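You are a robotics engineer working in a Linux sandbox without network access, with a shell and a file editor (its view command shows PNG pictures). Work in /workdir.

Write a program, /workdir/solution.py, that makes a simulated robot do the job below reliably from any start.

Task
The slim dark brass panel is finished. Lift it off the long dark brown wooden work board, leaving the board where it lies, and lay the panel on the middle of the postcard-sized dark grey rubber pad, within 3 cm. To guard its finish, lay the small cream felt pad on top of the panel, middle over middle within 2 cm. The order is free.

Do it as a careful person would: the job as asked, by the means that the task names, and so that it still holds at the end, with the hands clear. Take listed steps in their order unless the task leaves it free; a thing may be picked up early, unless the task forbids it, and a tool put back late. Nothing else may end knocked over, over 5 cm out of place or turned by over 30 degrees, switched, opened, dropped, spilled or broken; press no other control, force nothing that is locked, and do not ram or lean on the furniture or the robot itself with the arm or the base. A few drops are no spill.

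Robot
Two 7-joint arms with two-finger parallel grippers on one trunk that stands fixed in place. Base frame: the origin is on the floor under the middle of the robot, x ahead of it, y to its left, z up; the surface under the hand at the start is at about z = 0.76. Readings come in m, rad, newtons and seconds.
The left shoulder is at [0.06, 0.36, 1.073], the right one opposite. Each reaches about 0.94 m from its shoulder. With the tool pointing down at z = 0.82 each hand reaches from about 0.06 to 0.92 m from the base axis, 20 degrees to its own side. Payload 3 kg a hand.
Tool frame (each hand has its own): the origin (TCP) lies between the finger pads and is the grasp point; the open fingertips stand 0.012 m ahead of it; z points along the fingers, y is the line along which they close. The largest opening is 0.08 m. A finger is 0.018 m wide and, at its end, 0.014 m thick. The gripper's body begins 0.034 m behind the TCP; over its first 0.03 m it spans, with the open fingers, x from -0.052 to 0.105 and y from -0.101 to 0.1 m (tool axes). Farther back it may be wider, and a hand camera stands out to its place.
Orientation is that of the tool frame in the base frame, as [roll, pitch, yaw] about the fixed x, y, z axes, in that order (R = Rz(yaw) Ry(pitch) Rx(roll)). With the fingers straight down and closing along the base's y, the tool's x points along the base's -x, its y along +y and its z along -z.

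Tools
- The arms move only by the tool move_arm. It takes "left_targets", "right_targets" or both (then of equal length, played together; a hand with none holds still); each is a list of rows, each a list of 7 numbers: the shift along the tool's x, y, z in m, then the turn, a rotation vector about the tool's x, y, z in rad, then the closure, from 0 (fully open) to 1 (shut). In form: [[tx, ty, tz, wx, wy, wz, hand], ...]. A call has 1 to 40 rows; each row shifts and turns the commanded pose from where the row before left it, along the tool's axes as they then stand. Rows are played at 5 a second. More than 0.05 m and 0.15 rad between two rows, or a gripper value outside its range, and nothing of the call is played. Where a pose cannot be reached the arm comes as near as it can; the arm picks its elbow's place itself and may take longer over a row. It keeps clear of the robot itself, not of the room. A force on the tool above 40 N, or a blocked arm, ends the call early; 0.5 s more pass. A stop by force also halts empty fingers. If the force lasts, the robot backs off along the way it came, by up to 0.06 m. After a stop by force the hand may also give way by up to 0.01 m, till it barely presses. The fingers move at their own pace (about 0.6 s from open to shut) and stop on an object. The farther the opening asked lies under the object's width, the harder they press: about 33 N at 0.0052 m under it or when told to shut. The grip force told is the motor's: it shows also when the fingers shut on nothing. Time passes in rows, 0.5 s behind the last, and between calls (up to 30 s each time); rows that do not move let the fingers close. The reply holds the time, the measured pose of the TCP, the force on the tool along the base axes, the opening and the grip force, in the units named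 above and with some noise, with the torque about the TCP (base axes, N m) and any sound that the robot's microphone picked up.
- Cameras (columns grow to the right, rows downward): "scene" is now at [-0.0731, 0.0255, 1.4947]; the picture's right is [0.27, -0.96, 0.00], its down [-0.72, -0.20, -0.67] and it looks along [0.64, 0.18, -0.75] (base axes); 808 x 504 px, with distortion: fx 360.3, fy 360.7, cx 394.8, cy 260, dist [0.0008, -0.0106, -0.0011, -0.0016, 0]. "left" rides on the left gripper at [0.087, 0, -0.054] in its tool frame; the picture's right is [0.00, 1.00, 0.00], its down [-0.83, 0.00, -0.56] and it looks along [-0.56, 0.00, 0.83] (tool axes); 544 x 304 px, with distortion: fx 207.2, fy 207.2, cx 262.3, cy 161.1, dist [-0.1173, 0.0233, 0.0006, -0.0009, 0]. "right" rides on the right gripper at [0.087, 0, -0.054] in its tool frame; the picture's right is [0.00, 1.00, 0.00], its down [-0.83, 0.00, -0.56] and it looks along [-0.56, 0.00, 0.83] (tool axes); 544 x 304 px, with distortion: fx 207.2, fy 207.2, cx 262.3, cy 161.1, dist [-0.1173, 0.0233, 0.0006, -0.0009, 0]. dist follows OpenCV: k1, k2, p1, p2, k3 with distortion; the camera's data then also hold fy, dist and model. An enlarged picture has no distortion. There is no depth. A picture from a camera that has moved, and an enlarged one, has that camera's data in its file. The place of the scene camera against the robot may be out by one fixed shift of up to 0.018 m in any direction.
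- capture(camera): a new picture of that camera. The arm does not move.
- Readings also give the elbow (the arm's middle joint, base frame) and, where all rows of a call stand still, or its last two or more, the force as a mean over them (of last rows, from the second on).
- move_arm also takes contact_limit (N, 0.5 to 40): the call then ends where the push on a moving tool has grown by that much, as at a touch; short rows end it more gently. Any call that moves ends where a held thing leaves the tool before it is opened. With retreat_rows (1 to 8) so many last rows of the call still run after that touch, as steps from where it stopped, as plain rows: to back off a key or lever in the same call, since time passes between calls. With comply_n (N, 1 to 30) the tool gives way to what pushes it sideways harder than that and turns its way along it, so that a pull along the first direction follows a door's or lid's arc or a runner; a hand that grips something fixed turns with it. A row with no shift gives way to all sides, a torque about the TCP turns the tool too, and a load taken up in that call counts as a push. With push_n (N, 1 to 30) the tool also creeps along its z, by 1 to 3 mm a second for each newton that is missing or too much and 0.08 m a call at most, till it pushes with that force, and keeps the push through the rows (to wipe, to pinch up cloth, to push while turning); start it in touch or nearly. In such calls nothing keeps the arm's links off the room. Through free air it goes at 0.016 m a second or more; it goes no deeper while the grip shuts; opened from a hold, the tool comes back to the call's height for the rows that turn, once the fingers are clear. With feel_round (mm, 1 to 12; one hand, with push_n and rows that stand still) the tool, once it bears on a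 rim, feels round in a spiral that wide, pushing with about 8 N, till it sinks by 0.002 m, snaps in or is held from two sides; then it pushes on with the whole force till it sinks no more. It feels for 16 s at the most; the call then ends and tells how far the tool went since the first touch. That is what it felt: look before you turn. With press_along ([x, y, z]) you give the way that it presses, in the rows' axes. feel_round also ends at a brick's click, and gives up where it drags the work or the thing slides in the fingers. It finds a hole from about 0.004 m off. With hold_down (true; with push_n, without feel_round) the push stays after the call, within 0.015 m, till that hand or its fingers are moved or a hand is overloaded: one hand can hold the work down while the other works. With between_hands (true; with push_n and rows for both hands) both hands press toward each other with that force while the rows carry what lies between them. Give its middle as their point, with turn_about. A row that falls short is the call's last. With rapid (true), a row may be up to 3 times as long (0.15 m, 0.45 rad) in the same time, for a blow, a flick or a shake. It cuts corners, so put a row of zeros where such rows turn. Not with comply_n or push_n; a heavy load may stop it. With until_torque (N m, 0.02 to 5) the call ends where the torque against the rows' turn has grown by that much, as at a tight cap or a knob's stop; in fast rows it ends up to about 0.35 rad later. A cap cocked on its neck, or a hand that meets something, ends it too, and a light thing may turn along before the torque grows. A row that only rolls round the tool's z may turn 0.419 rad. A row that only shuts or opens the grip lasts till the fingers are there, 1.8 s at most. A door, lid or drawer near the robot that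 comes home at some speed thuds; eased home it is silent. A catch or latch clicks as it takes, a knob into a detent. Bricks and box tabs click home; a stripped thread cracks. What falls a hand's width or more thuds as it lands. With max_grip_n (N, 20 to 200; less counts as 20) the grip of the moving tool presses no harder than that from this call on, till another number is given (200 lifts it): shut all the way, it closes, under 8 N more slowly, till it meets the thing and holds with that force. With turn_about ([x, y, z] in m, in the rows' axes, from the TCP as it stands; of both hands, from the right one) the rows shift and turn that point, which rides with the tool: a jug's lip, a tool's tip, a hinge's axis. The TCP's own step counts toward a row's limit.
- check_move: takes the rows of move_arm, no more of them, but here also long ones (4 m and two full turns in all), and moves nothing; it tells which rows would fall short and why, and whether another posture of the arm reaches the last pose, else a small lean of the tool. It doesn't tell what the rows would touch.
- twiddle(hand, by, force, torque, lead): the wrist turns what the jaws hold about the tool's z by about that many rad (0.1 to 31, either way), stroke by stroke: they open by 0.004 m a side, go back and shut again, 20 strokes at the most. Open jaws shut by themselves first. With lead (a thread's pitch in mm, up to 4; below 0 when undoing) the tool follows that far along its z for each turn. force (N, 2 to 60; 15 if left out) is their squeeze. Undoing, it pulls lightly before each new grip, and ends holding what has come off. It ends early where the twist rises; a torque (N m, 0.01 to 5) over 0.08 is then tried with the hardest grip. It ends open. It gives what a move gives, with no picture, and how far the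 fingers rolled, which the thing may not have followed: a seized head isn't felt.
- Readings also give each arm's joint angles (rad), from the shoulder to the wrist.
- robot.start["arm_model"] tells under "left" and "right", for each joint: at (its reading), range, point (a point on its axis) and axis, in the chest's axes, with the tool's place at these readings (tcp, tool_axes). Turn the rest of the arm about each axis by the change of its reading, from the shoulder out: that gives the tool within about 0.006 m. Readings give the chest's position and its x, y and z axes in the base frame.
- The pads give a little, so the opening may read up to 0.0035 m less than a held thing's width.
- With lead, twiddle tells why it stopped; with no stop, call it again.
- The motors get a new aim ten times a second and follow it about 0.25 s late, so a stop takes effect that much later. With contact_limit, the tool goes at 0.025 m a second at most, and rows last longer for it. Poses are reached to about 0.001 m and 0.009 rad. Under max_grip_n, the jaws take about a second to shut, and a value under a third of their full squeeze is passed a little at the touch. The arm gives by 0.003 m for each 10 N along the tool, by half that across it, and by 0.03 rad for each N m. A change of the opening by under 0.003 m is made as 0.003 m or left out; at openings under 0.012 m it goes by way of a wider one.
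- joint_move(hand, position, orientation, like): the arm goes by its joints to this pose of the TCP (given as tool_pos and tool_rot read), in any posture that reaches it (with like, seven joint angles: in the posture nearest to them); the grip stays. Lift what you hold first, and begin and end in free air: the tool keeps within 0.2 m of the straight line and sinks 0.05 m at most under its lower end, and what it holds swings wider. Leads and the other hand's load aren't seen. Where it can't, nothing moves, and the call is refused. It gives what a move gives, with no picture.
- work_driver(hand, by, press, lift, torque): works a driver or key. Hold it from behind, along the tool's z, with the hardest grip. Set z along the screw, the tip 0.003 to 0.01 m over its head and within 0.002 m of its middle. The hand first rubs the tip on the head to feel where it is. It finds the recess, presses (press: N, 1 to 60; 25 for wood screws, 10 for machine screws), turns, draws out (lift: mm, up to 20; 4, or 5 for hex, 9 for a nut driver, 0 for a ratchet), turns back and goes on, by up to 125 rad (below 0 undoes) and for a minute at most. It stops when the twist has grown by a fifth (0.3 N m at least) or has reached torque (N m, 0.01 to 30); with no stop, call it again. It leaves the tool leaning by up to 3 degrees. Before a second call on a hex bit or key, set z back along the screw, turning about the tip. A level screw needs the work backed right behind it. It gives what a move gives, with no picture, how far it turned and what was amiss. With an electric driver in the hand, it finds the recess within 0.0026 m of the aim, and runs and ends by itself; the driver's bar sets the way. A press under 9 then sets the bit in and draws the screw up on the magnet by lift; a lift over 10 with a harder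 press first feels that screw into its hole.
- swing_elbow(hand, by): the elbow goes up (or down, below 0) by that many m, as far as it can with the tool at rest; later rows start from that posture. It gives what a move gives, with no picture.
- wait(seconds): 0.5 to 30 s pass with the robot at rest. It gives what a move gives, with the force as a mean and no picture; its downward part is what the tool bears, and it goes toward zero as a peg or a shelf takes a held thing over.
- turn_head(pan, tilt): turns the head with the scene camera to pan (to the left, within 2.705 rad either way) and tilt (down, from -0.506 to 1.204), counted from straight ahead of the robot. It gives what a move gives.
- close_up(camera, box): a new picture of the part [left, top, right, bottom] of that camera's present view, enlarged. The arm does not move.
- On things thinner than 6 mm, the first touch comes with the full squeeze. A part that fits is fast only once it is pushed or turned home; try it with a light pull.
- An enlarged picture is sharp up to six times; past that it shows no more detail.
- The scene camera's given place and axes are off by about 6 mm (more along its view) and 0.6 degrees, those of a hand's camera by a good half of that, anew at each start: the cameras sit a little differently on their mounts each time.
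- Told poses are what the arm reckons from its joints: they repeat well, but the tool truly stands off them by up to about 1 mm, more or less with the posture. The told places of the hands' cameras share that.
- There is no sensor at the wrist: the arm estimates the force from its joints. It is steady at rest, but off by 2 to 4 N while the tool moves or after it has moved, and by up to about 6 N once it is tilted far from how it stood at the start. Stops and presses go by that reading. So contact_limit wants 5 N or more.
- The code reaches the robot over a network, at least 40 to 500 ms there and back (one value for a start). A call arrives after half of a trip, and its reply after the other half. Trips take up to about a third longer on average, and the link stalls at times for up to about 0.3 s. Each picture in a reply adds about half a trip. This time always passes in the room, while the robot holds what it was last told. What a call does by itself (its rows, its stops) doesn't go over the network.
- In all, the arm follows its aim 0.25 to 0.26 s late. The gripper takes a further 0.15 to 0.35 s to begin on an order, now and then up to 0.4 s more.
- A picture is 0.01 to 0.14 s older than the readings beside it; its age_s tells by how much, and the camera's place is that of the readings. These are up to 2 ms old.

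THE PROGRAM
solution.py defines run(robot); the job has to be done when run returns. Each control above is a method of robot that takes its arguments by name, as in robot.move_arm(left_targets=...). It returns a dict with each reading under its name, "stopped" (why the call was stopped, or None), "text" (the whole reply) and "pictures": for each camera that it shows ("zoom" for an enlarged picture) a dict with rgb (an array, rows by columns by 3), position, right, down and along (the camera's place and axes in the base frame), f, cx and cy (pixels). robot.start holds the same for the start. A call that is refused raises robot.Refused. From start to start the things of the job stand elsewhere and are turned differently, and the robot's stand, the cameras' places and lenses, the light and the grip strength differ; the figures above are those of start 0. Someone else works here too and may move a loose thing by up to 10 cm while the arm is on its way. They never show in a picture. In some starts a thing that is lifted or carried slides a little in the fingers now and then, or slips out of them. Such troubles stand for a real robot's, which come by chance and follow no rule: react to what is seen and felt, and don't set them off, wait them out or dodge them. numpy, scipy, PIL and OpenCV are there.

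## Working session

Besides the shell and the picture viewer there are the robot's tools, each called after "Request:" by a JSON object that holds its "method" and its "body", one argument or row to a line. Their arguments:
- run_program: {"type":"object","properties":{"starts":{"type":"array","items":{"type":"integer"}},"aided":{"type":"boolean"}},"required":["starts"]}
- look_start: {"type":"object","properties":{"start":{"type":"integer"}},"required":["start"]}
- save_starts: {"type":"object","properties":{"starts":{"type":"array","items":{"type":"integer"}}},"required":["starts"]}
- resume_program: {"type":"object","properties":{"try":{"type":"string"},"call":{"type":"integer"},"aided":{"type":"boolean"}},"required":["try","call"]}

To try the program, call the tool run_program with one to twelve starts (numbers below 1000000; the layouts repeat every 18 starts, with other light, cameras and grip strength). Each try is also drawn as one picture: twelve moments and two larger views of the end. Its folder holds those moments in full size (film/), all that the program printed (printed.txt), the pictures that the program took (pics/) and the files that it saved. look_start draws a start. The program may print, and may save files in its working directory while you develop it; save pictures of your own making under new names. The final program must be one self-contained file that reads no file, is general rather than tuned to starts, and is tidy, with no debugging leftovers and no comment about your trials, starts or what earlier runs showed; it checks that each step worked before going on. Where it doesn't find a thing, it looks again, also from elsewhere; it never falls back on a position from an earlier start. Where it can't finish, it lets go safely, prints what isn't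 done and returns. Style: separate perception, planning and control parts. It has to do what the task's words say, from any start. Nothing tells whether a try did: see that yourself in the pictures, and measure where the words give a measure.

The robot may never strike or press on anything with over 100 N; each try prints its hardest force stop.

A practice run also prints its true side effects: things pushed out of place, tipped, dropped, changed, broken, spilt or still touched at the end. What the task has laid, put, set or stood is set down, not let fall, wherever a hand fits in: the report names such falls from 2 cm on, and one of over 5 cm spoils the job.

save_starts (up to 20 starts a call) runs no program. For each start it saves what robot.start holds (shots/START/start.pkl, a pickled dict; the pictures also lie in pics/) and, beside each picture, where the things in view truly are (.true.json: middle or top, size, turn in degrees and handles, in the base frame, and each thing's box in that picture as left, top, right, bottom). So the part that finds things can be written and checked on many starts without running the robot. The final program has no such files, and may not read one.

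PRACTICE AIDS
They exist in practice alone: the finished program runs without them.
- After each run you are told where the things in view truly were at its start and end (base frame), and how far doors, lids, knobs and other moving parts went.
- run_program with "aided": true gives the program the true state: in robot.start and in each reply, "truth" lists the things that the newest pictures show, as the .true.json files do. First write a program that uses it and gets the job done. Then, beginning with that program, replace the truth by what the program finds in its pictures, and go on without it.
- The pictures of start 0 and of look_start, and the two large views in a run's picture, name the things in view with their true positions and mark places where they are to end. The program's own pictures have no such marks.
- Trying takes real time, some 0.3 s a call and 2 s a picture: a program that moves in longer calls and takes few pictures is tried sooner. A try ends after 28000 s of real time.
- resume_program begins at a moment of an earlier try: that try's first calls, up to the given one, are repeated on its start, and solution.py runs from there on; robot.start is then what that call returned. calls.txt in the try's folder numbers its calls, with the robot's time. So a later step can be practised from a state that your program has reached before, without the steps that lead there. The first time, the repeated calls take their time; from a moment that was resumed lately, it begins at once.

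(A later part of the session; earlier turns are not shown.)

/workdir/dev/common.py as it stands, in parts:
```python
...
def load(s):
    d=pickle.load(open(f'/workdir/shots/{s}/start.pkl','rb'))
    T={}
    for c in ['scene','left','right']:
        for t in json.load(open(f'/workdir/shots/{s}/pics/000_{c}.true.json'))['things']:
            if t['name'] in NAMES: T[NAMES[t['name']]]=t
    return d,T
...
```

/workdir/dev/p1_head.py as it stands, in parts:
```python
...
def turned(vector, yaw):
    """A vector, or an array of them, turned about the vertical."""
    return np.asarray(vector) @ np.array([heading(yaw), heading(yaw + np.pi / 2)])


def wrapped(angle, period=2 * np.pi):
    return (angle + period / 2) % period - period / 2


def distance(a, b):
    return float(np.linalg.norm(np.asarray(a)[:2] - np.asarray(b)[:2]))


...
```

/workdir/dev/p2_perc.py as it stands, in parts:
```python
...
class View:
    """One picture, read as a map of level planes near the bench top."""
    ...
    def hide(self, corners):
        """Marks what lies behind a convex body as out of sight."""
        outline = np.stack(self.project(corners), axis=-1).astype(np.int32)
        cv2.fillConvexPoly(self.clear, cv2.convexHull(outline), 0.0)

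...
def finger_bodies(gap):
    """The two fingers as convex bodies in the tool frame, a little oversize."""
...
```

```bash
cd /workdir; cat dev/p3_plan.py; cat dev/p4_ctrl.py; cat dev/evalp.py; cat dev/common.py; cat solution.py
```

```text
# ------------------------------------------------------------------ planning

REACH = 0.78  # from a shoulder, on the level, with the fingers pointing down
PANEL_MARGIN = 0.018  # well within the 3 cm that the task allows
FELT_MARGIN = 0.013  # well within its 2 cm
FELT_MARGIN_ACROSS = 0.008  # further out, the felt would tip off the slim panel
LEAST_BITE = 0.0015  # of a thing's edge that the fingers need for a hold


def lies_on(upper, lower):
    return upper.gap_to(lower) < -0.002 and lower.covered > upper.covered


def panel_in_place(known):
    panel, felt = known[PANEL], known[FELT]
    return distance(panel.xy, known[PAD].xy) <= PANEL_MARGIN and not lies_on(panel, felt)


def felt_in_place(known):
    panel, felt = known[PANEL], known[FELT]
    along, across = turned(felt.xy - panel.xy, -panel.yaw)
    return (np.hypot(along, across) <= FELT_MARGIN and abs(across) <= FELT_MARGIN_ACROSS
            and lies_on(felt, panel))


def next_move(known, laid):
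    """The kind to move and the kind to lay it on (None: aside); None when all is done.

    laid holds the kinds that the hand has set down on their goals; one that merely fell
    there is laid again.
    """
    pad, panel, felt = known[PAD], known[PANEL], known[FELT]
    if PANEL in laid and panel_in_place(known):
        return None if FELT in laid and felt_in_place(known) else (FELT, PANEL)
    felt_in_way = felt.gap_to(Thing(PANEL, pad.xy, pad.yaw)) < 0.01
    if lies_on(panel, felt):
        return (PANEL, None) if felt_in_way else (PANEL, PAD)
    return (FELT, None) if felt_in_way or lies_on(felt, panel) else (PANEL, PAD)


def choose_hand(shoulders, source, goal):
    """The side that is to lift a thing, and whether it also reaches the goal."""
    def stretch(side):
        return max(distance(shoulders[side], source), distance(shoulders[side], goal))

    side = min(shoulders, key=stretch)
    if stretch(side) <= REACH:
        return side, True
    return min(shoulders, key=lambda side: distance(shoulders[side], source)), False


def room_at(points, bench, others):
    """Distance from points to the nearest thing, clutter or edge of the bench."""
    cells = np.rint((points - WORK_ZONE[0]) / MAP_STEP).astype(int)
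    cells = np.clip(cells, 0, np.array(bench.shape) - 1)
    return np.min([bench[cells[..., 0], cells[..., 1]], *(t.outside(points) for t in others)], axis=0)


def free_place(bench, others, shoulders, near):
    """A roomy place on the bare bench that both hands reach, close to a given point."""
    points = grid(*WORK_ZONE, 0.01).reshape(-1, 2)
    for shoulder in shoulders.values():
        points = points[np.linalg.norm(points - shoulder, axis=1) < REACH - 0.05]
    score = (np.minimum(room_at(points, bench, others), 0.1)
             - 0.08 * np.linalg.norm(points - near, axis=1))
    return points[np.argmax(score)]


@dataclass(frozen=True, eq=False)
class Grasp:
    """A pinch from above; the fingers close at right angles to yaw."""

    xy: np.ndarray
    yaw: float
    span: float  # the thing's size between the fingers
    opening: float
    landing: float  # height over the bench at which the open fingers touch down
    level: float  # height over the bench at which they can close freely
    bite: float  # how much of the thing's edge they then take

    def resembles(self, other):
        return (distance(self.xy, other.xy) < 0.005
                and abs(wrapped(self.yaw - other.yaw, np.pi)) < 0.2)


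def grasp_at(thing, others, turn, shift, play):
    """The pinch at a shift from the thing's middle, with this play beside each finger."""
    kind = thing.kind
    span = kind.length if turn else kind.width
    yaw = thing.yaw + turn
    xy = thing.xy + shift * heading(yaw)

    def height(inner, outer, margin):
        half = FINGER_WIDTH / 2 + margin
        strip = grid([-half, inner], [half, outer + margin], 0.002).reshape(-1, 2)
        return height_under(xy + turned(np.vstack([strip, -strip]), yaw), others)

    inner = span / 2 + play
    level = height(span / 2 - 0.002, inner + FINGER_THICKNESS, 0.002)
    bite = min(height(0.0, span / 2 - 0.004, 0.0) + kind.thickness - level, kind.thickness)
    return Grasp(xy, yaw, span, 2 * inner, height(inner, inner + FINGER_THICKNESS, 0.0), level, bite)


def plan_grasp(thing, others, failed=()):
    """The pinch that takes most of the thing's edge, near its middle if the room allows."""
    kind = thing.kind
    options = []
    for turn, span, side in ((0.0, kind.width, kind.length), (np.pi / 2, kind.length, kind.width)):
        for shift in np.arange(-4, 5) * 0.007:
            for play in (0.007, 0.004):
                if abs(shift) > side / 2 - kind.corner - 0.004 or span + 2 * play > FULL_OPENING:
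                    continue
                grasp = grasp_at(thing, others, turn, shift, play)
                cost = (-10 * grasp.bite + 0.2 * abs(shift) - play + 0.003 * turn
                        + 0.004 * sum(map(grasp.resembles, failed)))
                options.append((cost, grasp))
    return min(options, key=lambda option: option[0])[1]


def plan_slide(thing, others, bench):
    """The shortest shift along the bench that brings a hemmed-in thing into the open."""
    def crowding(at):
        points = at.points(0.005)
        return sum(np.maximum(0.025 - t.outside(points), 0).mean() for t in others)

    shifts = [length * heading(yaw) for length in (0.03, 0.045, 0.06)
              for yaw in np.arange(12) * np.pi / 6]

    def cost(shift):
        on_the_way = [crowding(replace(thing, xy=thing.xy + share * shift)) for share in (0.3, 0.6, 1)]
        off_bench = max(0.04 - room_at(thing.xy + shift, bench, []), 0)
        return np.mean(on_the_way) + on_the_way[-1] + 0.02 * np.linalg.norm(shift) + 0.1 * off_bench

    return min(shifts, key=cost)


def hand_over(goal_xy, hand_yaw, offset):
    """Where the TCP goes to bring a thing held at an offset along the hand over a goal."""
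    return goal_xy - offset * heading(hand_yaw)


# ------------------------------------------------------------------- control

LOOK = 0.085  # heights of the fingertips over the bench
LAST_LOOK = 0.04
CARRY = 0.03
OVERVIEW = 0.19
PARKED = 0.28
PARK_XY = np.array([0.35, 0.62])  # of the left hand; the right one mirrors it
CAMERA_BEHIND = 0.087  # a hand's camera sits this far behind its TCP
TOUCH_FORCE = 6.0
GRIP_FORCE = {PANEL: 200.0, FELT: 25.0}  # 200 leaves the grip its full squeeze


class Setback(Exception):
    """A step did not work out; the job looks again and plans anew."""


def pointing_down(yaw):
    return Rotation.from_euler("xyz", [np.pi, 0.0, np.pi + yaw])


class Arm:
    """One arm, always with its fingers pointing down; yaw 0 has its camera behind the hand."""

    def __init__(self, robot, side):
        self.robot, self.side = robot, side
        self.sign = 1 if side == "left" else -1
        self.reading = robot.start
        self.shoulder = (np.array(robot.start["chest position"])
                         + robot.start["arm_model"][side]["point"][0])[:2]
        self.yaw = wrapped(self.read("tool_rot")[2] - np.pi)
        self.opening = FULL_OPENING
        self.span = None  # of the thing in the fingers
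        self.camera_error = None

    def read(self, name):
        return np.array(self.reading[f"{self.side}_{name}"])

    @property
    def xy(self):
        return self.read("tool_pos")[:2]

    @property
    def height(self):
        return self.read("tool_pos")[2] - FINGERTIP - BENCH_Z

    @property
    def rotation(self):
        return Rotation.from_euler("xyz", self.read("tool_rot"))

    @property
    def holding(self):
        return self.span is not None and -0.007 < self.read("finger_gap") - self.span < 0.004

    def reaches(self, xy):
        return distance(xy, self.shoulder) <= REACH + 0.02

    def easy_yaw(self, xy):
        """The yaw at which the wrist has room to turn both ways."""
        return np.arctan2(*(xy - self.shoulder)[::-1]) - 0.6 * self.sign

    def yaw_along(self, axis, xy):
        """The yaw along an axis that needs the least turn and suits the wrist at xy."""
        easy = self.easy_yaw(xy)
        nearest = easy + wrapped(axis - easy, np.pi)
        options = [yaw for yaw in nearest + np.array([0, -np.pi, np.pi]) if abs(yaw - easy) < 1.9]
        return min(options, key=lambda yaw: abs(yaw - self.yaw))

    def play(self, poses, **options):
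        """Goes through poses (xy, height, yaw), one a row; tells why it stopped early, if so."""
        position, rotation = self.read("tool_pos"), self.rotation
        rows = []
        for xy, height, yaw in poses:
            target, attitude = np.append(xy, BENCH_Z + FINGERTIP + height), pointing_down(yaw)
            rows.append([*rotation.inv().apply(target - position),
                         *(rotation.inv() * attitude).as_rotvec()])
            position, rotation = target, attitude
        return self.send(rows, **options)

    def send(self, rows, **options):
        closure = 1 - self.opening / FULL_OPENING
        for first in range(0, len(rows), 12 if False else 40):
            part = [[*map(float, row), float(closure)] for row in rows[first:first + 40]]
            self.reading = self.robot.move_arm(**{f"{self.side}_targets": part}, **options)
            turn = self.read("tool_rot")[2] - np.pi - self.yaw
            self.yaw += wrapped(turn, 2 * np.pi) if False else 0
            if self.reading["stopped"]:
                break
        return self.reading["stopped"]
import sys,glob,time; sys.path.insert(0,'/workdir/dev')
from common import load, pickle
exec(open('/workdir/dev/p1_head.py').read()+open('/workdir/dev/p2_perc.py').read())
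K={'pad':PAD,'board':BOARD,'panel':PANEL,'felt':FELT}
def run(tag,pic,T,pos=None,rot=None,gap=None,held=None):
    hidden=[]
    if pos is not None:
        R=Rotation.from_euler('xyz',rot); hidden=[R.apply(b)+pos for b in finger_bodies(gap)]
    v=View(pic); known={}; out=[]
    for b in hidden: v.hide(b)
    zone=WORK_ZONE if pos is None else zone_around(pos,0.2)
    for n,k in K.items():
        if n==held: continue
        t=find(v,k,zone,known,0.3 if held else 0.85)
        tr=T[n]; c=np.array(tr['centre'])
        vis=v.sample([v.clear],Thing(k,c[:2],np.radians(tr['yaw'])).points()[None],0.005)[0].mean()
        if t is None:
            if vis>(0.35 if held else 0.9) and (c[:2]>zone[0]).all() and (c[:2]<zone[1]).all(): out.append(f'{n}:MISS({vis:.2f})')
            continue
        known[k]=t; e=t.xy-c[:2]
        if pos is not None: e=turned(e,-(rot[2]-np.pi))
        out.append(f"{n}:{'BAD' if np.linalg.norm(e)>(0.012 if pos is not None else 0.04) else ''}({e[0]*1e3:.1f},{e[1]*1e3:.1f},{np.degrees(wrapped(t.yaw-np.radians(tr['yaw']),np.pi)):.0f})")
    print(tag,' '.join(out)); return v
if __name__=='__main__':
  if sys.argv[1]=='shots':
    for s in range(int(sys.argv[2]),int(sys.argv[3])):
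        d,T=load(s); run(f'{s}',d['pictures']['scene'],T)
  else:
   for fn in sys.argv[1:]:
    print(fn); t0=time.time()
    for i,l in enumerate(pickle.load(open(fn,'rb'))):
        held=l['tag'].split()[1] if l['tag'].startswith(('held','carry')) and l['gap']>0.02 else None
        run(f"{i} {l['hand']} {l['tag']}",l['pic'],l['T'],l.get('pos'),l.get('rot'),l.get('gap'),held)
    print(time.time()-t0)
import pickle, json, numpy as np, cv2
NAMES={'brass control plate':'panel','parts pad':'pad','felt pad':'felt','rosewood blank':'board'}
def load(s):
    d=pickle.load(open(f'/workdir/shots/{s}/start.pkl','rb'))
    T={}
    for c in ['scene','left','right']:
        for t in json.load(open(f'/workdir/shots/{s}/pics/000_{c}.true.json'))['things']:
            if t['name'] in NAMES: T[NAMES[t['name']]]=t
    return d,T
def project(pic,P):
    d=P-pic['position']; z=d@pic['along']; zz=np.maximum(z,1e-3)
    x=d@pic['right']/zz; y=d@pic['down']/zz
    k1,k2,p1,p2,k3=pic.get('dist',np.zeros(5)); r2=x*x+y*y
    f=1+k1*r2+k2*r2**2+k3*r2**3
    xd=x*f+2*p1*x*y+p2*(r2+2*x*x); yd=y*f+p1*(r2+2*y*y)+2*p2*x*y
    return pic['cx']+pic['f']*xd, pic['cy']+pic.get('fy',pic['f'])*yd
def ortho(pic,c,half,res,z):
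    xs=c[0]+np.arange(-half[0],half[0],res); ys=c[1]+np.arange(-half[1],half[1],res)
    X,Y=np.meshgrid(xs,ys,indexing='ij'); P=np.dstack([X,Y,np.full_like(X,z)])
    u,v=project(pic,P)
    return cv2.remap(pic['rgb'],u.astype('f4'),v.astype('f4'),cv2.INTER_LINEAR)
import numpy as np, pickle
from scipy.spatial.transform import Rotation as Rot
NAMES={'brass control plate':'panel','parts pad':'pad','felt pad':'felt','rosewood blank':'board'}
def down(yaw):
    return Rot.from_euler('xyz',[np.pi,0,np.pi+yaw])
def run(robot):
    st={'r':robot.start}; log=[]; T={}
    rng=np.random.default_rng(int(abs(robot.start['left_tool_pos'][0])*1e4))
    SH={'left':np.array([0.06,0.36]),'right':np.array([0.06,-0.36])}
    def upd(r):
        for t in r['truth']:
            if t['name'] in NAMES: T[NAMES[t['name']]]=t
    upd(robot.start)
    Y={'left':0.0,'right':0.0}
    def rows_to(h,p1,yaw,g,step):
        r=st['r']; p=np.array(r[h+'_tool_pos']); R=Rot.from_euler('xyz',r[h+'_tool_rot'])
        y0=Y[h]+((r[h+'_tool_rot'][2]-np.pi-Y[h]+np.pi)%(2*np.pi)-np.pi)
        d=np.array(p1)-p
        n=int(max(1,np.ceil(np.linalg.norm(d)/step),np.ceil(abs(yaw-y0)/0.135)))
        rows=[]
        for i in range(n):
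            R1=down(y0+(yaw-y0)*(i+1)/n)
            rows.append([*map(float,R.inv().apply(d/n)),*map(float,(R.inv()*R1).as_rotvec()),g]); R=R1
        Y[h]=yaw
        return rows
    def raw(h,rows,tag='',**k):
        r=robot.move_arm(**{h+'_targets':rows},**k); st['r']=r
        if tag or r['stopped']: print(tag,h,r[h+'_tool_pos'],r[h+'_tool_rot'],(r['stopped'] or '')[:60],r['time'],'gap',r[h+'_finger_gap'],r[h+'_finger_force'],r[h+'_contact_force'])
        return r
    def go(h,p,yaw,g=0.0,step=0.04,tag='',**k): return raw(h,rows_to(h,p,yaw,g,step),tag,**k)
    def look(h,tag):
        r=robot.capture(camera=h); upd(r)
        log.append(dict(tag=tag,pic=r['pictures'][h],hand=h,T=dict(T),pos=st['r'][h+'_tool_pos'],rot=st['r'][h+'_tool_rot'],gap=st['r'][h+'_finger_gap']))
    def fit(h,xy,axis):
        d=np.array(xy[:2])-SH[h]; az=np.arctan2(d[1],d[0])+(-0.3 if h=='left' else 0.3)
        return az+((axis-az+np.pi/2)%np.pi-np.pi/2)
    def around(h,k,n,g):
        for i in range(n):
            c=np.array(T[k]['centre']); 
            go(h,[c[0]+rng.uniform(-.02,.01),c[1]+rng.uniform(-.02,.02),rng.uniform(0.82,0.9)],fit(h,c,rng.uniform(0,np.pi)),g); look(h,'around '+k)
    def park(h): go(h,[0.35,0.62 if h=='left' else -0.62,1.05],0)
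    park('left'); park('right')
    robot.turn_head(pan=0.1,tilt=0.85)
    r=robot.capture(camera='scene'); upd(r); log.append(dict(tag='scene',pic=r['pictures']['scene'],hand=None,T=dict(T)))
    r=robot.close_up(camera='scene',box=[130,100,680,420]); upd(r); log.append(dict(tag='zoom',pic=r['pictures']['zoom'],hand=None,T=dict(T)))
    def transfer(k,to,w):
        for attempt in range(4):
            dist=lambda h:max(np.linalg.norm(np.array(T[j]['centre'][:2])-SH[h]) for j in (k,to))
            h=min(SH,key=dist); g=1-(w+0.014)/0.08
            if st.get('h',h)!=h: park(st['h'])
            st['h']=h
            around(h,k,2,g)
            for z in (0.85,0.81):
                c=T[k]['centre']; yaw=fit(h,c,np.radians(T[k]['yaw']))
                go(h,[c[0],c[1],z],yaw,g); look(h,'over '+k)
            print(k,T[k]['centre'],T[k]['yaw'],T[k]['tilt'])
            if np.linalg.norm(np.array(T[k]['centre'][:2])-c[:2])>0.003: continue
            z=T[k]['foot_top_z'][0]
            go(h,[c[0],c[1],z+0.012-0.006],yaw,g,step=0.003,contact_limit=6,tag='touch')
            raw(h,[[0,0,-0.0006,0,0,0,g],[0,0,0,0,0,0,1]],'close',max_grip_n=200 if k=='panel' else 25)
            p=st['r'][h+'_tool_pos']
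            go(h,[p[0],p[1],0.80],yaw,1,step=0.01,tag='lift'); look(h,'held '+k)
            print('   held',T[k]['centre'],T[k]['yaw'],T[k]['tilt'],T[k]['foot_top_z'])
            ok=True
            for i in range(2):
                c=T[to]['centre']; yaw=fit(h,c,np.radians(T[to]['yaw']))
                r=go(h,[c[0],c[1],0.80],yaw,1,step=0.03,tag='carry'); look(h,'carry '+k)
                print('   held',T[k]['centre'],T[k]['yaw'],T[k]['tilt'],T[k]['foot_top_z'])
                if r[h+'_finger_gap']<0.01: ok=False;break
                if np.linalg.norm(np.array(T[to]['centre'][:2])-c[:2])<0.003: break
            if ok: go(h,[c[0],c[1],0.768],yaw,1,step=0.003,contact_limit=6,tag='set')
            raw(h,[[0,0,0,0,0,0,g]])
            p=st['r'][h+'_tool_pos']; go(h,[p[0],p[1],0.86],Y[h],g); look(h,'after '+k)
            if ok:
                around(h,k,2,g); return
    transfer('panel','pad',0.028)
    transfer('felt','panel',0.037)
    pickle.dump(log,open('log.pkl','wb'))
```

```bash
cd /workdir; python3 dev/evalp.py runs/007_start*/log.pkl > my/eval1.txt 2>&1; grep -c . my/eval1.txt; grep -E "BAD|MISS|Error|Trace" my/eval1.txt; python3 dev/evalp.py shots 0 78 > my/eval2.txt; grep -E "BAD|MISS" my/eval2.txt
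```

```text
146
0 None scene pad:(-9.0,9.4,0) board:MISS(1.00) panel:(-4.3,5.6,-0) felt:(-9.6,8.5,-4)
7 left carry panel pad:BAD(169.0,224.8,-89)
16 left carry felt pad:(4.5,-3.2,-0) board:(-3.1,-10.3,-0) panel:BAD(0.5,-15.5,-29)
6 left held panel board:(2.0,-0.2,0) felt:BAD(11.5,6.1,-5)
22 right held felt board:BAD(-4.7,-13.6,-3)
23 right carry felt pad:(-1.9,-0.8,-1) panel:MISS(1.00)
0 None scene pad:(-8.5,-6.7,1) board:MISS(1.00) panel:(1.0,-4.3,-0) felt:(-5.7,-5.0,-5)
1 None zoom pad:(-9.3,-7.2,1) board:MISS(1.00) panel:(0.5,-5.0,1) felt:(-6.6,-5.2,-4)
0 None scene pad:(-6.0,15.1,1) board:MISS(1.00) panel:(3.3,15.2,0) felt:(-5.3,16.8,-4)
4 pad:(18.1,0.9,-0) board:BAD(-266.2,792.1,-33) panel:MISS(1.00) felt:(14.2,-0.2,-6)
5 pad:(1.6,-11.9,0) board:(1.4,-4.9,-1) panel:MISS(1.00) felt:(3.3,-11.4,-4)
15 pad:(14.0,16.9,-0) board:MISS(1.00) panel:MISS(1.00) felt:(12.5,15.3,-5)
18 pad:(-11.9,-6.1,-0) board:BAD(-237.8,689.0,-32) panel:(-8.4,-0.7,-0) felt:(-14.6,-1.1,-4)
20 pad:(-4.4,-5.4,1) board:BAD(-249.3,616.2,-35) panel:(5.0,-6.0,-0) felt:(-2.6,-5.4,-4)
28 pad:(-10.2,-12.1,-2) board:(-8.3,-12.4,-0) panel:MISS(1.00) felt:(-8.6,-12.6,-4)
36 pad:MISS(1.00) board:(2.6,-0.8,1) panel:(4.2,-0.1,-0) felt:(4.4,1.2,-4)
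41 pad:(0.1,3.9,-1) board:MISS(1.00) panel:MISS(1.00) felt:(-2.7,5.0,-4)
47 pad:(1.9,6.8,-1) board:MISS(1.00) panel:MISS(1.00) felt:(-0.5,6.0,-4)
55 pad:(-2.4,19.8,1) board:MISS(1.00) panel:(3.4,22.2,0) felt:(-3.7,24.3,-5)
56 pad:(1.0,19.2,-0) board:MISS(1.00) panel:(8.3,12.3,-0) felt:(0.7,12.8,-5)
58 pad:(1.2,2.5,0) board:(3.8,4.3,0) panel:MISS(1.00) felt:(4.5,3.9,-4)
59 pad:(12.4,-21.1,-1) board:(6.7,-20.4,-1) panel:MISS(1.00) felt:(10.6,-19.0,-5)
72 pad:MISS(1.00) board:(11.7,2.7,-0) panel:(12.0,0.9,-1) felt:(13.2,1.8,-5)
74 pad:MISS(1.00) board:MISS(1.00) panel:(22.2,1.9,1) felt:(16.1,0.5,-4)
75 pad:(-13.0,4.0,1) board:(-7.4,5.1,0) panel:MISS(1.00) felt:(-8.5,4.8,-6)
```

```bash
cd /workdir; for s in 9 13 20 3; do echo == $s; grep -E "touch|close|set |lift|stop" runs/007_start$s/printed.txt | cut -c1-220; done; grep -E "carry panel|after felt|held" my/eval1.txt | cut -c1-160
```

```text
== 9
touch right [0.5356, -0.1993, 0.7792] [3.141, 0.002, -1.574] stopped in row 13 (right hand): the force on the tool change 24.2 gap 0.0419 0.0 [-1.0, -1.7, 0.7]
close right [0.5356, -0.1992, 0.7793] [3.141, 0.003, -1.574]  25.7 gap 0.0269 37.7 [-1.1, -1.6, 0.8]
lift right [0.5358, -0.1997, 0.8] [3.141, 0.003, -1.574]  27.1 gap 0.0269 38.2 [-0.4, -1.6, -1.6]
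set right [0.5531, 0.1251, 0.775] [3.137, 0.002, -1.862] stopped in row 10 (right hand): the force on the tool change 33.6 gap 0.0269 38.0 [-1.7, -0.8, -0.1]
touch right [0.4619, -0.2509, 0.7725] [-3.141, -0.002, -1.571] stopped in row 15 (right hand): the force on the tool passed 56.5 gap 0.0509 0.3 [-1.1, -0.1, 1.0]
close right [0.4621, -0.2512, 0.7731] [-3.141, -0.002, -1.571]  58.4 gap 0.0342 22.1 [-1.5, -0.3, 0.7]
lift right [0.4619, -0.2511, 0.7991] [-3.141, -0.002, -1.571]  59.8 gap 0.0342 22.5 [-1.4, -1.6, -0.6]
set right [0.5527, 0.1255, 0.7781] [3.14, 0.002, -1.868] stopped in row 11 (right hand): the force on the tool change 66.8 gap 0.0342 22.3 [-1.0, -0.6, 0.8]
== 13
touch left [0.4306, -0.1503, 0.7794] [-3.138, -0.007, 1.571] stopped in row 13 (left hand): the force on the tool changed 21.9 gap 0.042 0.1 [-0.2, -1.7, 0.2]
close left [0.431, -0.1501, 0.78] [-3.138, -0.007, 1.571]  23.9 gap 0.0268 41.0 [0.0, -2.0, -0.9]
lift left [0.4309, -0.1501, 0.8001] [3.136, 0.001, 1.571]  25.2 gap 0.0268 41.5 [-0.2, -0.9, -0.8]
set left [0.3869, 0.2688, 0.7754] [-3.14, 0.002, 1.676] stopped in row 11 (left hand): the force on the tool changed 32.4 gap 0.0268 40.9 [-0.5, 0.0, 0.4]
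touch right [0.5712, -0.2508, 0.7724] [-3.14, -0.003, -1.574] stopped in row 15 (right hand): the force on the tool change 55.9 gap 0.051 0.1 [1.1, 1.0, 1.7]
close right [0.571, -0.2509, 0.7727] [3.14, -0.004, -1.565] stopped in row 2 (right hand): the force on the tool passed  57.3 gap 0.039 0.1 [1.9, 1.0, 0.1]
lift right [0.5707, -0.2512, 0.8003] [-3.138, -0.002, -1.571]  58.6 gap 0.0149 0.1 [1.8, -1.3, -0.4]
touch right [0.5716, -0.2514, 0.7723] [-3.138, 0.002, -1.567] stopped in row 15 (right hand): the force on the tool change 81.9 gap 0.0508 0.0 [0.9, 1.3, 1.4]
close right [0.5718, -0.2515, 0.7731] [-3.138, 0.002, -1.567]  83.8 gap 0.0348 23.1 [1.2, 1.0, 0.8]
lift right [0.572, -0.2516, 0.7997] [3.136, -0.007, -1.567]  85.1 gap 0.0348 23.8 [1.4, 1.0, -2.0]
set right [0.3882, 0.2694, 0.7783] [-3.14, 0.004, -1.468] stopped in row 10 (right hand): the force on the tool change 92.9 gap 0.0348 23.5 [2.9, -0.7, 1.0]
== 20
touch left [0.5805, 0.0792, 0.7796] [-3.138, -0.002, 1.571] stopped in row 13 (left hand): the force on the tool changed 22.8 gap 0.0419 0.0 [-0.1, -0.7, 1.7]
close left [0.5806, 0.0793, 0.7797] [-3.138, -0.002, 1.571]  24.8 gap 0.0271 35.9 [0.5, -0.9, 1.3]
lift left [0.5799, 0.0788, 0.8001] [-3.138, -0.002, 1.57]  26.0 gap 0.0271 36.1 [0.2, -0.8, -1.0]
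carry left [0.6609, 0.5026, 0.7997] [3.141, 0.005, 2.234] stopped in row 15 (left hand): the held thing left the tool; 29.8 gap 0.0 25.5 [-0.5, -0.9, -0.2]
touch left [0.659, 0.49, 0.775] [-3.141, 0.002, 2.22] stopped in row 15 (left hand): the force on the tool changed 44.8 gap 0.0422 0.0 [-0.3, 0.5, 0.5]
close left [0.6591, 0.4899, 0.7749] [-3.141, 0.003, 2.211]  46.7 gap 0.0271 35.9 [0.2, 0.0, 0.3]
lift left [0.6592, 0.489, 0.8002] [3.138, -0.005, 2.22]  47.9 gap 0.0271 36.0 [-0.5, -0.7, -0.1]
set left [0.6614, 0.5026, 0.775] [3.14, -0.002, 2.234] stopped in row 11 (left hand): the force on the tool changed 52.0 gap 0.0271 35.9 [0.5, 0.4, 0.5]
touch left [0.4555, 0.1763, 0.7724] [3.136, 0.002, 1.571] stopped in row 15 (left hand): the force on the tool changed 73.2 gap 0.0508 0.2 [0.6, -0.1, 0.9]
close left [0.4554, 0.1759, 0.7727] [3.136, 0.002, 1.572]  75.6 gap 0.0343 20.8 [0.8, 0.1, -0.3]
lift left [0.4553, 0.1762, 0.8001] [-3.14, 0.003, 1.571]  77.4 gap 0.0343 21.9 [-0.8, -0.3, -1.5]
set left [0.6614, 0.5025, 0.7782] [3.138, -0.003, 2.23] stopped in row 10 (left hand): the force on the tool changed 83.5 gap 0.0343 21.0 [-1.2, -0.7, -0.2]
== 3
touch left [0.6784, -0.0999, 0.7799] [3.142, 0.0, 1.564] stopped in row 13 (left hand): the force on the tool changed 24.6 gap 0.042 0.0 [-0.2, -1.2, 0.5]
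close left [0.6781, -0.0995, 0.7806] [-3.14, 0.002, 1.564]  26.6 gap 0.0269 35.9 [0.2, -2.1, -1.8]
lift left [0.678, -0.0994, 0.7995] [-3.14, -0.005, 1.572]  27.7 gap 0.0269 35.9 [0.4, -0.3, -0.8]
set left [0.58, 0.3747, 0.7756] [-3.14, 0.002, 1.802] stopped in row 10 (left hand): the force on the tool changed 34.9 gap 0.0269 36.5 [1.0, -0.3, 0.6]
touch left [0.6604, 0.0566, 0.7729] [-3.141, -0.001, 1.576] stopped in row 15 (left hand): the force on the tool changed 52.5 gap 0.0508 0.1 [-0.2, -1.6, 0.5]
close left [0.6608, 0.0564, 0.7742] [-3.142, -0.001, 1.571]  54.9 gap 0.0344 21.1 [-0.1, -0.8, -0.8]
lift left [0.6599, 0.0564, 0.799] [-3.14, -0.003, 1.571]  56.1 gap 0.0344 21.3 [1.6, -0.7, -2.2]
set left [0.5806, 0.3739, 0.7788] [3.14, -0.002, 1.803] stopped in row 9 (left hand): the force on the tool changed  61.9 gap 0.0344 20.9 [-0.3, 0.5, 1.2]
6 left held panel board:(-10.8,0.1,-0)
7 left carry panel pad:BAD(169.0,224.8,-89)
15 left held felt 
17 left after felt pad:(1.6,0.7,-0) panel:(-0.3,0.5,-0) felt:(0.6,-0.4,-5)
6 right held panel board:(-1.6,2.0,-0)
7 right carry panel pad:(0.8,2.6,-1) felt:(2.1,6.1,-4)
15 left held felt pad:(1.9,-3.8,-1) panel:(2.7,-2.5,-0)
17 left after felt pad:(2.5,-3.7,-0) board:(-0.6,-7.6,-0) panel:(2.5,-3.7,-0) felt:(2.6,-4.1,-4)
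6 left held panel board:(2.0,-0.2,0) felt:BAD(11.5,6.1,-5)
7 left carry panel pad:(-0.1,-1.1,-1)
15 right held felt 
17 right after felt pad:(-4.7,-0.7,-0) panel:(-3.5,-0.8,-0)
22 right held felt board:BAD(-4.7,-13.6,-3)
24 right after felt pad:(-4.8,-0.6,-0) panel:(-3.6,-0.7,-0) felt:(-3.5,-1.0,-5)
6 left held panel board:(-2.4,1.4,-0)
7 left carry panel 
13 left held panel pad:(0.2,1.3,0)
14 left carry panel pad:(-0.2,1.3,0)
22 left held felt board:(-5.0,-1.0,-2)
24 left after felt pad:(-1.9,1.2,0) panel:(-1.4,1.6,0) felt:(-0.9,1.2,-4)
6 left held panel board:(-10.3,-0.7,1)
7 left carry panel pad:(3.4,-0.6,1)
15 left held felt 
17 left after felt pad:(-0.6,-1.1,-0) panel:(-0.6,-0.7,1) felt:(-0.6,-1.5,-4)
6 right held panel board:(-1.3,-1.6,-1) felt:(-3.8,2.5,-5)
7 right carry panel pad:(-5.2,-1.1,-1)
15 right held felt board:(-5.2,6.6,3)
17 right after felt pad:(-4.2,-1.1,-0) panel:(-3.7,-0.7,-1) felt:(-3.0,-0.9,-5)
```

View /workdir/start0/pics/000_scene.png

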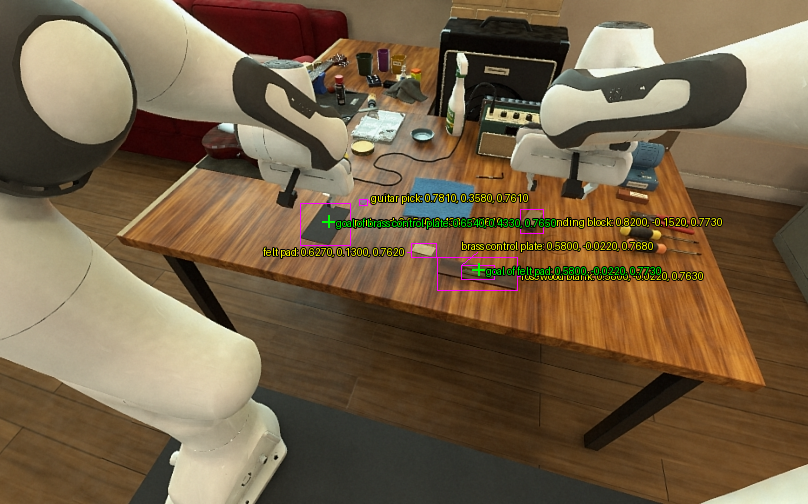

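```bash
cd /workdir; python3 - <<'E'
import pickle,numpy as np
R=[];P=[];F=[]
for s in range(78):
    d=pickle.load(open(f'shots/{s}/start.pkl','rb'))
    for h in('left','right'):
        R.append(np.abs(d[h+'_tool_rot'])); P.append(d[h+'_tool_pos'])
    F.append([d['pictures'][c]['f'] for c in ('scene','left','right')]+list(d['pictures']['scene']['rgb'].shape[:2]))
print(np.min(R,0),np.max(R,0),np.min(P,0),np.max(P,0)); print(np.min(F,0),np.max(F,0))
print(d['arm_model']['left'].keys() if isinstance(d['arm_model']['left'],dict) else d['arm_model']['left'])
print(d['arm_model']['left']['point'][0], d['arm_model']['right']['point'][0], d['chest position'])
E
cat > dev/p4_ctrl.py <<'E'


# ------------------------------------------------------------------- control

CARRY = 0.03  # heights of the fingertips over the bench
LAST_LOOK = 0.04
LOOK = 0.085
OVERVIEW = 0.19
PARKED = 0.28
PARK_XY = np.array([0.35, 0.62])  # of the left hand; the right one mirrors it
TOUCH_FORCE = 6.0
GRIP_FORCE = {PANEL: 200.0, FELT: 25.0}  # 200 leaves the grip its full squeeze
MOST_ROWS = 40
STILL = [0.0] * 6


class Setback(Exception):
    """A step did not work out; the job looks again and plans anew."""


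def pointing_down(yaw):
    return Rotation.from_euler("xyz", [np.pi, 0.0, np.pi + yaw])


class Arm:
    """One arm with its fingers pointing down; at yaw 0 its camera is on the robot's side."""

    def __init__(self, robot, side):
        self.robot, self.side = robot, side
        self.sign = 1 if side == "left" else -1
        self.reading = robot.start
        self.shoulder = np.add(robot.start["chest position"],
                               robot.start["arm_model"][side]["point"][0])[:2]
        self.opening = FULL_OPENING
        self.held = None  # the grasp with which it carries a thing
        self.camera_error = None

    def read(self, name):
        return np.array(self.reading[f"{self.side}_{name}"])

    @property
    def xy(self):
        return self.read("tool_pos")[:2]

    @property
    def height(self):
        return self.read("tool_pos")[2] - FINGERTIP - BENCH_Z

    @property
    def yaw(self):
        easy = self.easy_yaw(self.xy)
        return easy + wrapped(self.read("tool_rot")[2] - np.pi - easy)

    @property
    def rotation(self):
        return Rotation.from_euler("xyz", self.read("tool_rot"))

    @property
    def holding(self):
        return self.held is not None and -0.007 < self.read("finger_gap") - self.held.span < 0.004

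    def reaches(self, xy):
        return distance(xy, self.shoulder) <= REACH + 0.015

    def bearing(self, xy):
        return np.arctan2(*(xy - self.shoulder)[::-1])

    def easy_yaw(self, xy):
        """The yaw at which the wrist has room to turn both ways."""
        return self.bearing(xy) - 0.6 * self.sign

    def yaw_along(self, axis, xy):
        """The yaw along an axis that suits the wrist at xy and needs the least turn."""
        easy = self.easy_yaw(xy)
        yaws = easy + wrapped(axis - easy, np.pi) + np.array([0, -np.pi, np.pi])
        return min(yaws[np.abs(yaws - easy) < 1.9], key=lambda yaw: abs(yaw - self.yaw))

    def send(self, rows, **options):
        """Plays rows of shifts and turns; tells whether something stopped them."""
        closure = 1 - self.opening / FULL_OPENING
        rows = [[*map(float, row), float(closure)] for row in rows]
        for first in range(0, len(rows), MOST_ROWS):
            targets = {f"{self.side}_targets": rows[first:first + MOST_ROWS]}
            self.reading = self.robot.move_arm(**targets, **options)
            if self.held is not None and not self.holding:
                raise Setback("the thing has slipped out of the fingers")
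            if self.reading["stopped"]:
                return True
        return False

    def follow(self, legs, **options):
        """Goes straight to each (xy, height, yaw, length of a row) in turn."""
        pose = np.array([*self.xy, self.height, self.yaw])
        rotation, rows = self.rotation, []
        for xy, height, yaw, stride in legs:
            change = np.array([*xy, height, yaw]) - pose
            count = int(np.ceil(max(np.linalg.norm(change[:3]) / stride, abs(change[3]) / 0.13)))
            for _ in range(count):
                pose = pose + change / count
                attitude = pointing_down(pose[3])
                rows.append([*rotation.inv().apply(change[:3] / count),
                             *(rotation.inv() * attitude).as_rotvec()])
                rotation = attitude
        return self.send(rows, **options)

    def travel(self, xy, height, yaw):
        """Goes to a pose through free air: up first, then across, down last."""
        stride = 0.04 if self.held is None else 0.025
        cruise = min(max(self.height, height), OVERVIEW)
        stopped = self.follow([(self.xy, max(self.height, cruise), self.yaw, stride / 2),
                               (xy, max(height, cruise), yaw, stride), (xy, height, yaw, stride / 2)])
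        if stopped or np.hypot(distance(self.xy, xy), self.height - height) > 0.008:
            raise Setback(f"the {self.side} hand did not get where it was sent")

    def rise(self, height):
        if self.height < height - 0.003:
            self.travel(self.xy, height, self.yaw)

    def park(self):
        xy = PARK_XY * [1, self.sign]
        if distance(self.xy, xy) > 0.02:
            self.travel(xy, PARKED, 0.0)

    def touch_down(self, xy, expected):
        """Lowers the hand till it feels a surface, creeping over the last part of the way."""
        for _ in range(3):
            start, yaw = self.height, self.yaw
            if not self.follow([(xy, min(start, expected + 0.009), yaw, 0.004),
                                (xy, -0.006, yaw, 0.001)], contact_limit=TOUCH_FORCE):
                break
            if self.height < expected + 0.002 or self.height > start - 0.001:
                return  # a touch that came early has to come twice
        raise Setback("no surface was felt")

    def ease_up(self, by):
        """Lifts the fingertips just off the surface that they touch."""
        start = self.height
        self.send([[0, 0, -by, 0, 0, 0]])
        if self.height < start + by / 2:
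            self.send([[0, 0, -0.0004, 0, 0, 0]])

    def work_fingers(self, opening, arrived, **options):
        """Moves the fingers close over a surface, a little higher each time that they scrape."""
        self.opening = opening
        for _ in range(4):
            if self.send([STILL] * 2, **options):
                self.ease_up(0.0005)
            elif arrived():
                return
        raise Setback("the fingers are stuck")

    def pick(self, grasp, kind):
        """Takes the thing under the open hand by its edges and lifts it."""
        self.touch_down(grasp.xy, grasp.landing)
        self.ease_up(grasp.level - grasp.landing + kind.thickness / 5)
        self.work_fingers(0.0, lambda: self.read("finger_force") > 10, max_grip_n=GRIP_FORCE[kind])
        self.held = grasp
        if not self.holding:
            raise Setback(f"the fingers did not get the {kind.name}")
        self.rise(CARRY)

    def lay(self, xy, expected):
        """Sets the held thing down, and lets go of it only when it is borne."""
        self.touch_down(xy, expected)
        self.let_go()

    def let_go(self):
        opening, self.held = self.held.opening, None
        self.work_fingers(opening, lambda: self.read("finger_gap") > opening - 0.003)

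    def drag(self, thing, shift):
        """Draws a thing along the bench with the shut fingers resting lightly on it."""
        self.opening = 0.0
        self.travel(thing.xy, CARRY, self.yaw)
        self.touch_down(thing.xy, thing.top)
        step = [*self.rotation.inv().apply([*shift, 0.0]) / 15, 0, 0, 0]
        self.send([STILL] * 4 + [step] * 15, push_n=TOUCH_FORCE)

    def view(self, felt_in_shade=False, picture=None):
        """What the hand's camera shows beside the fingers."""
        picture = picture or self.robot.capture(camera=self.side)["pictures"][self.side]
        error = np.zeros(2) if self.camera_error is None else self.camera_error
        view = View(picture, -turned(error, self.yaw), felt_in_shade)
        for body in finger_bodies(self.read("finger_gap")):
            view.hide(self.read("tool_pos") + self.rotation.apply(body))
        return view
E
```

```text
[3.136 0.    3.134] [3.142 0.004 3.142] [ 0.4028 -0.4301  0.9475] [0.6645 0.5055 1.0569]
[337.5 207.2 207.2 504.  808. ] [438.3 207.2 207.2 504.  808. ]
dict_keys(['at', 'range', 'point', 'axis', 'slides', 'tcp', 'tool_axes'])
[0.06, 0.36, 0.0] [0.06, -0.36, 0.0] [0.0, 0.0001, 1.0731]
```

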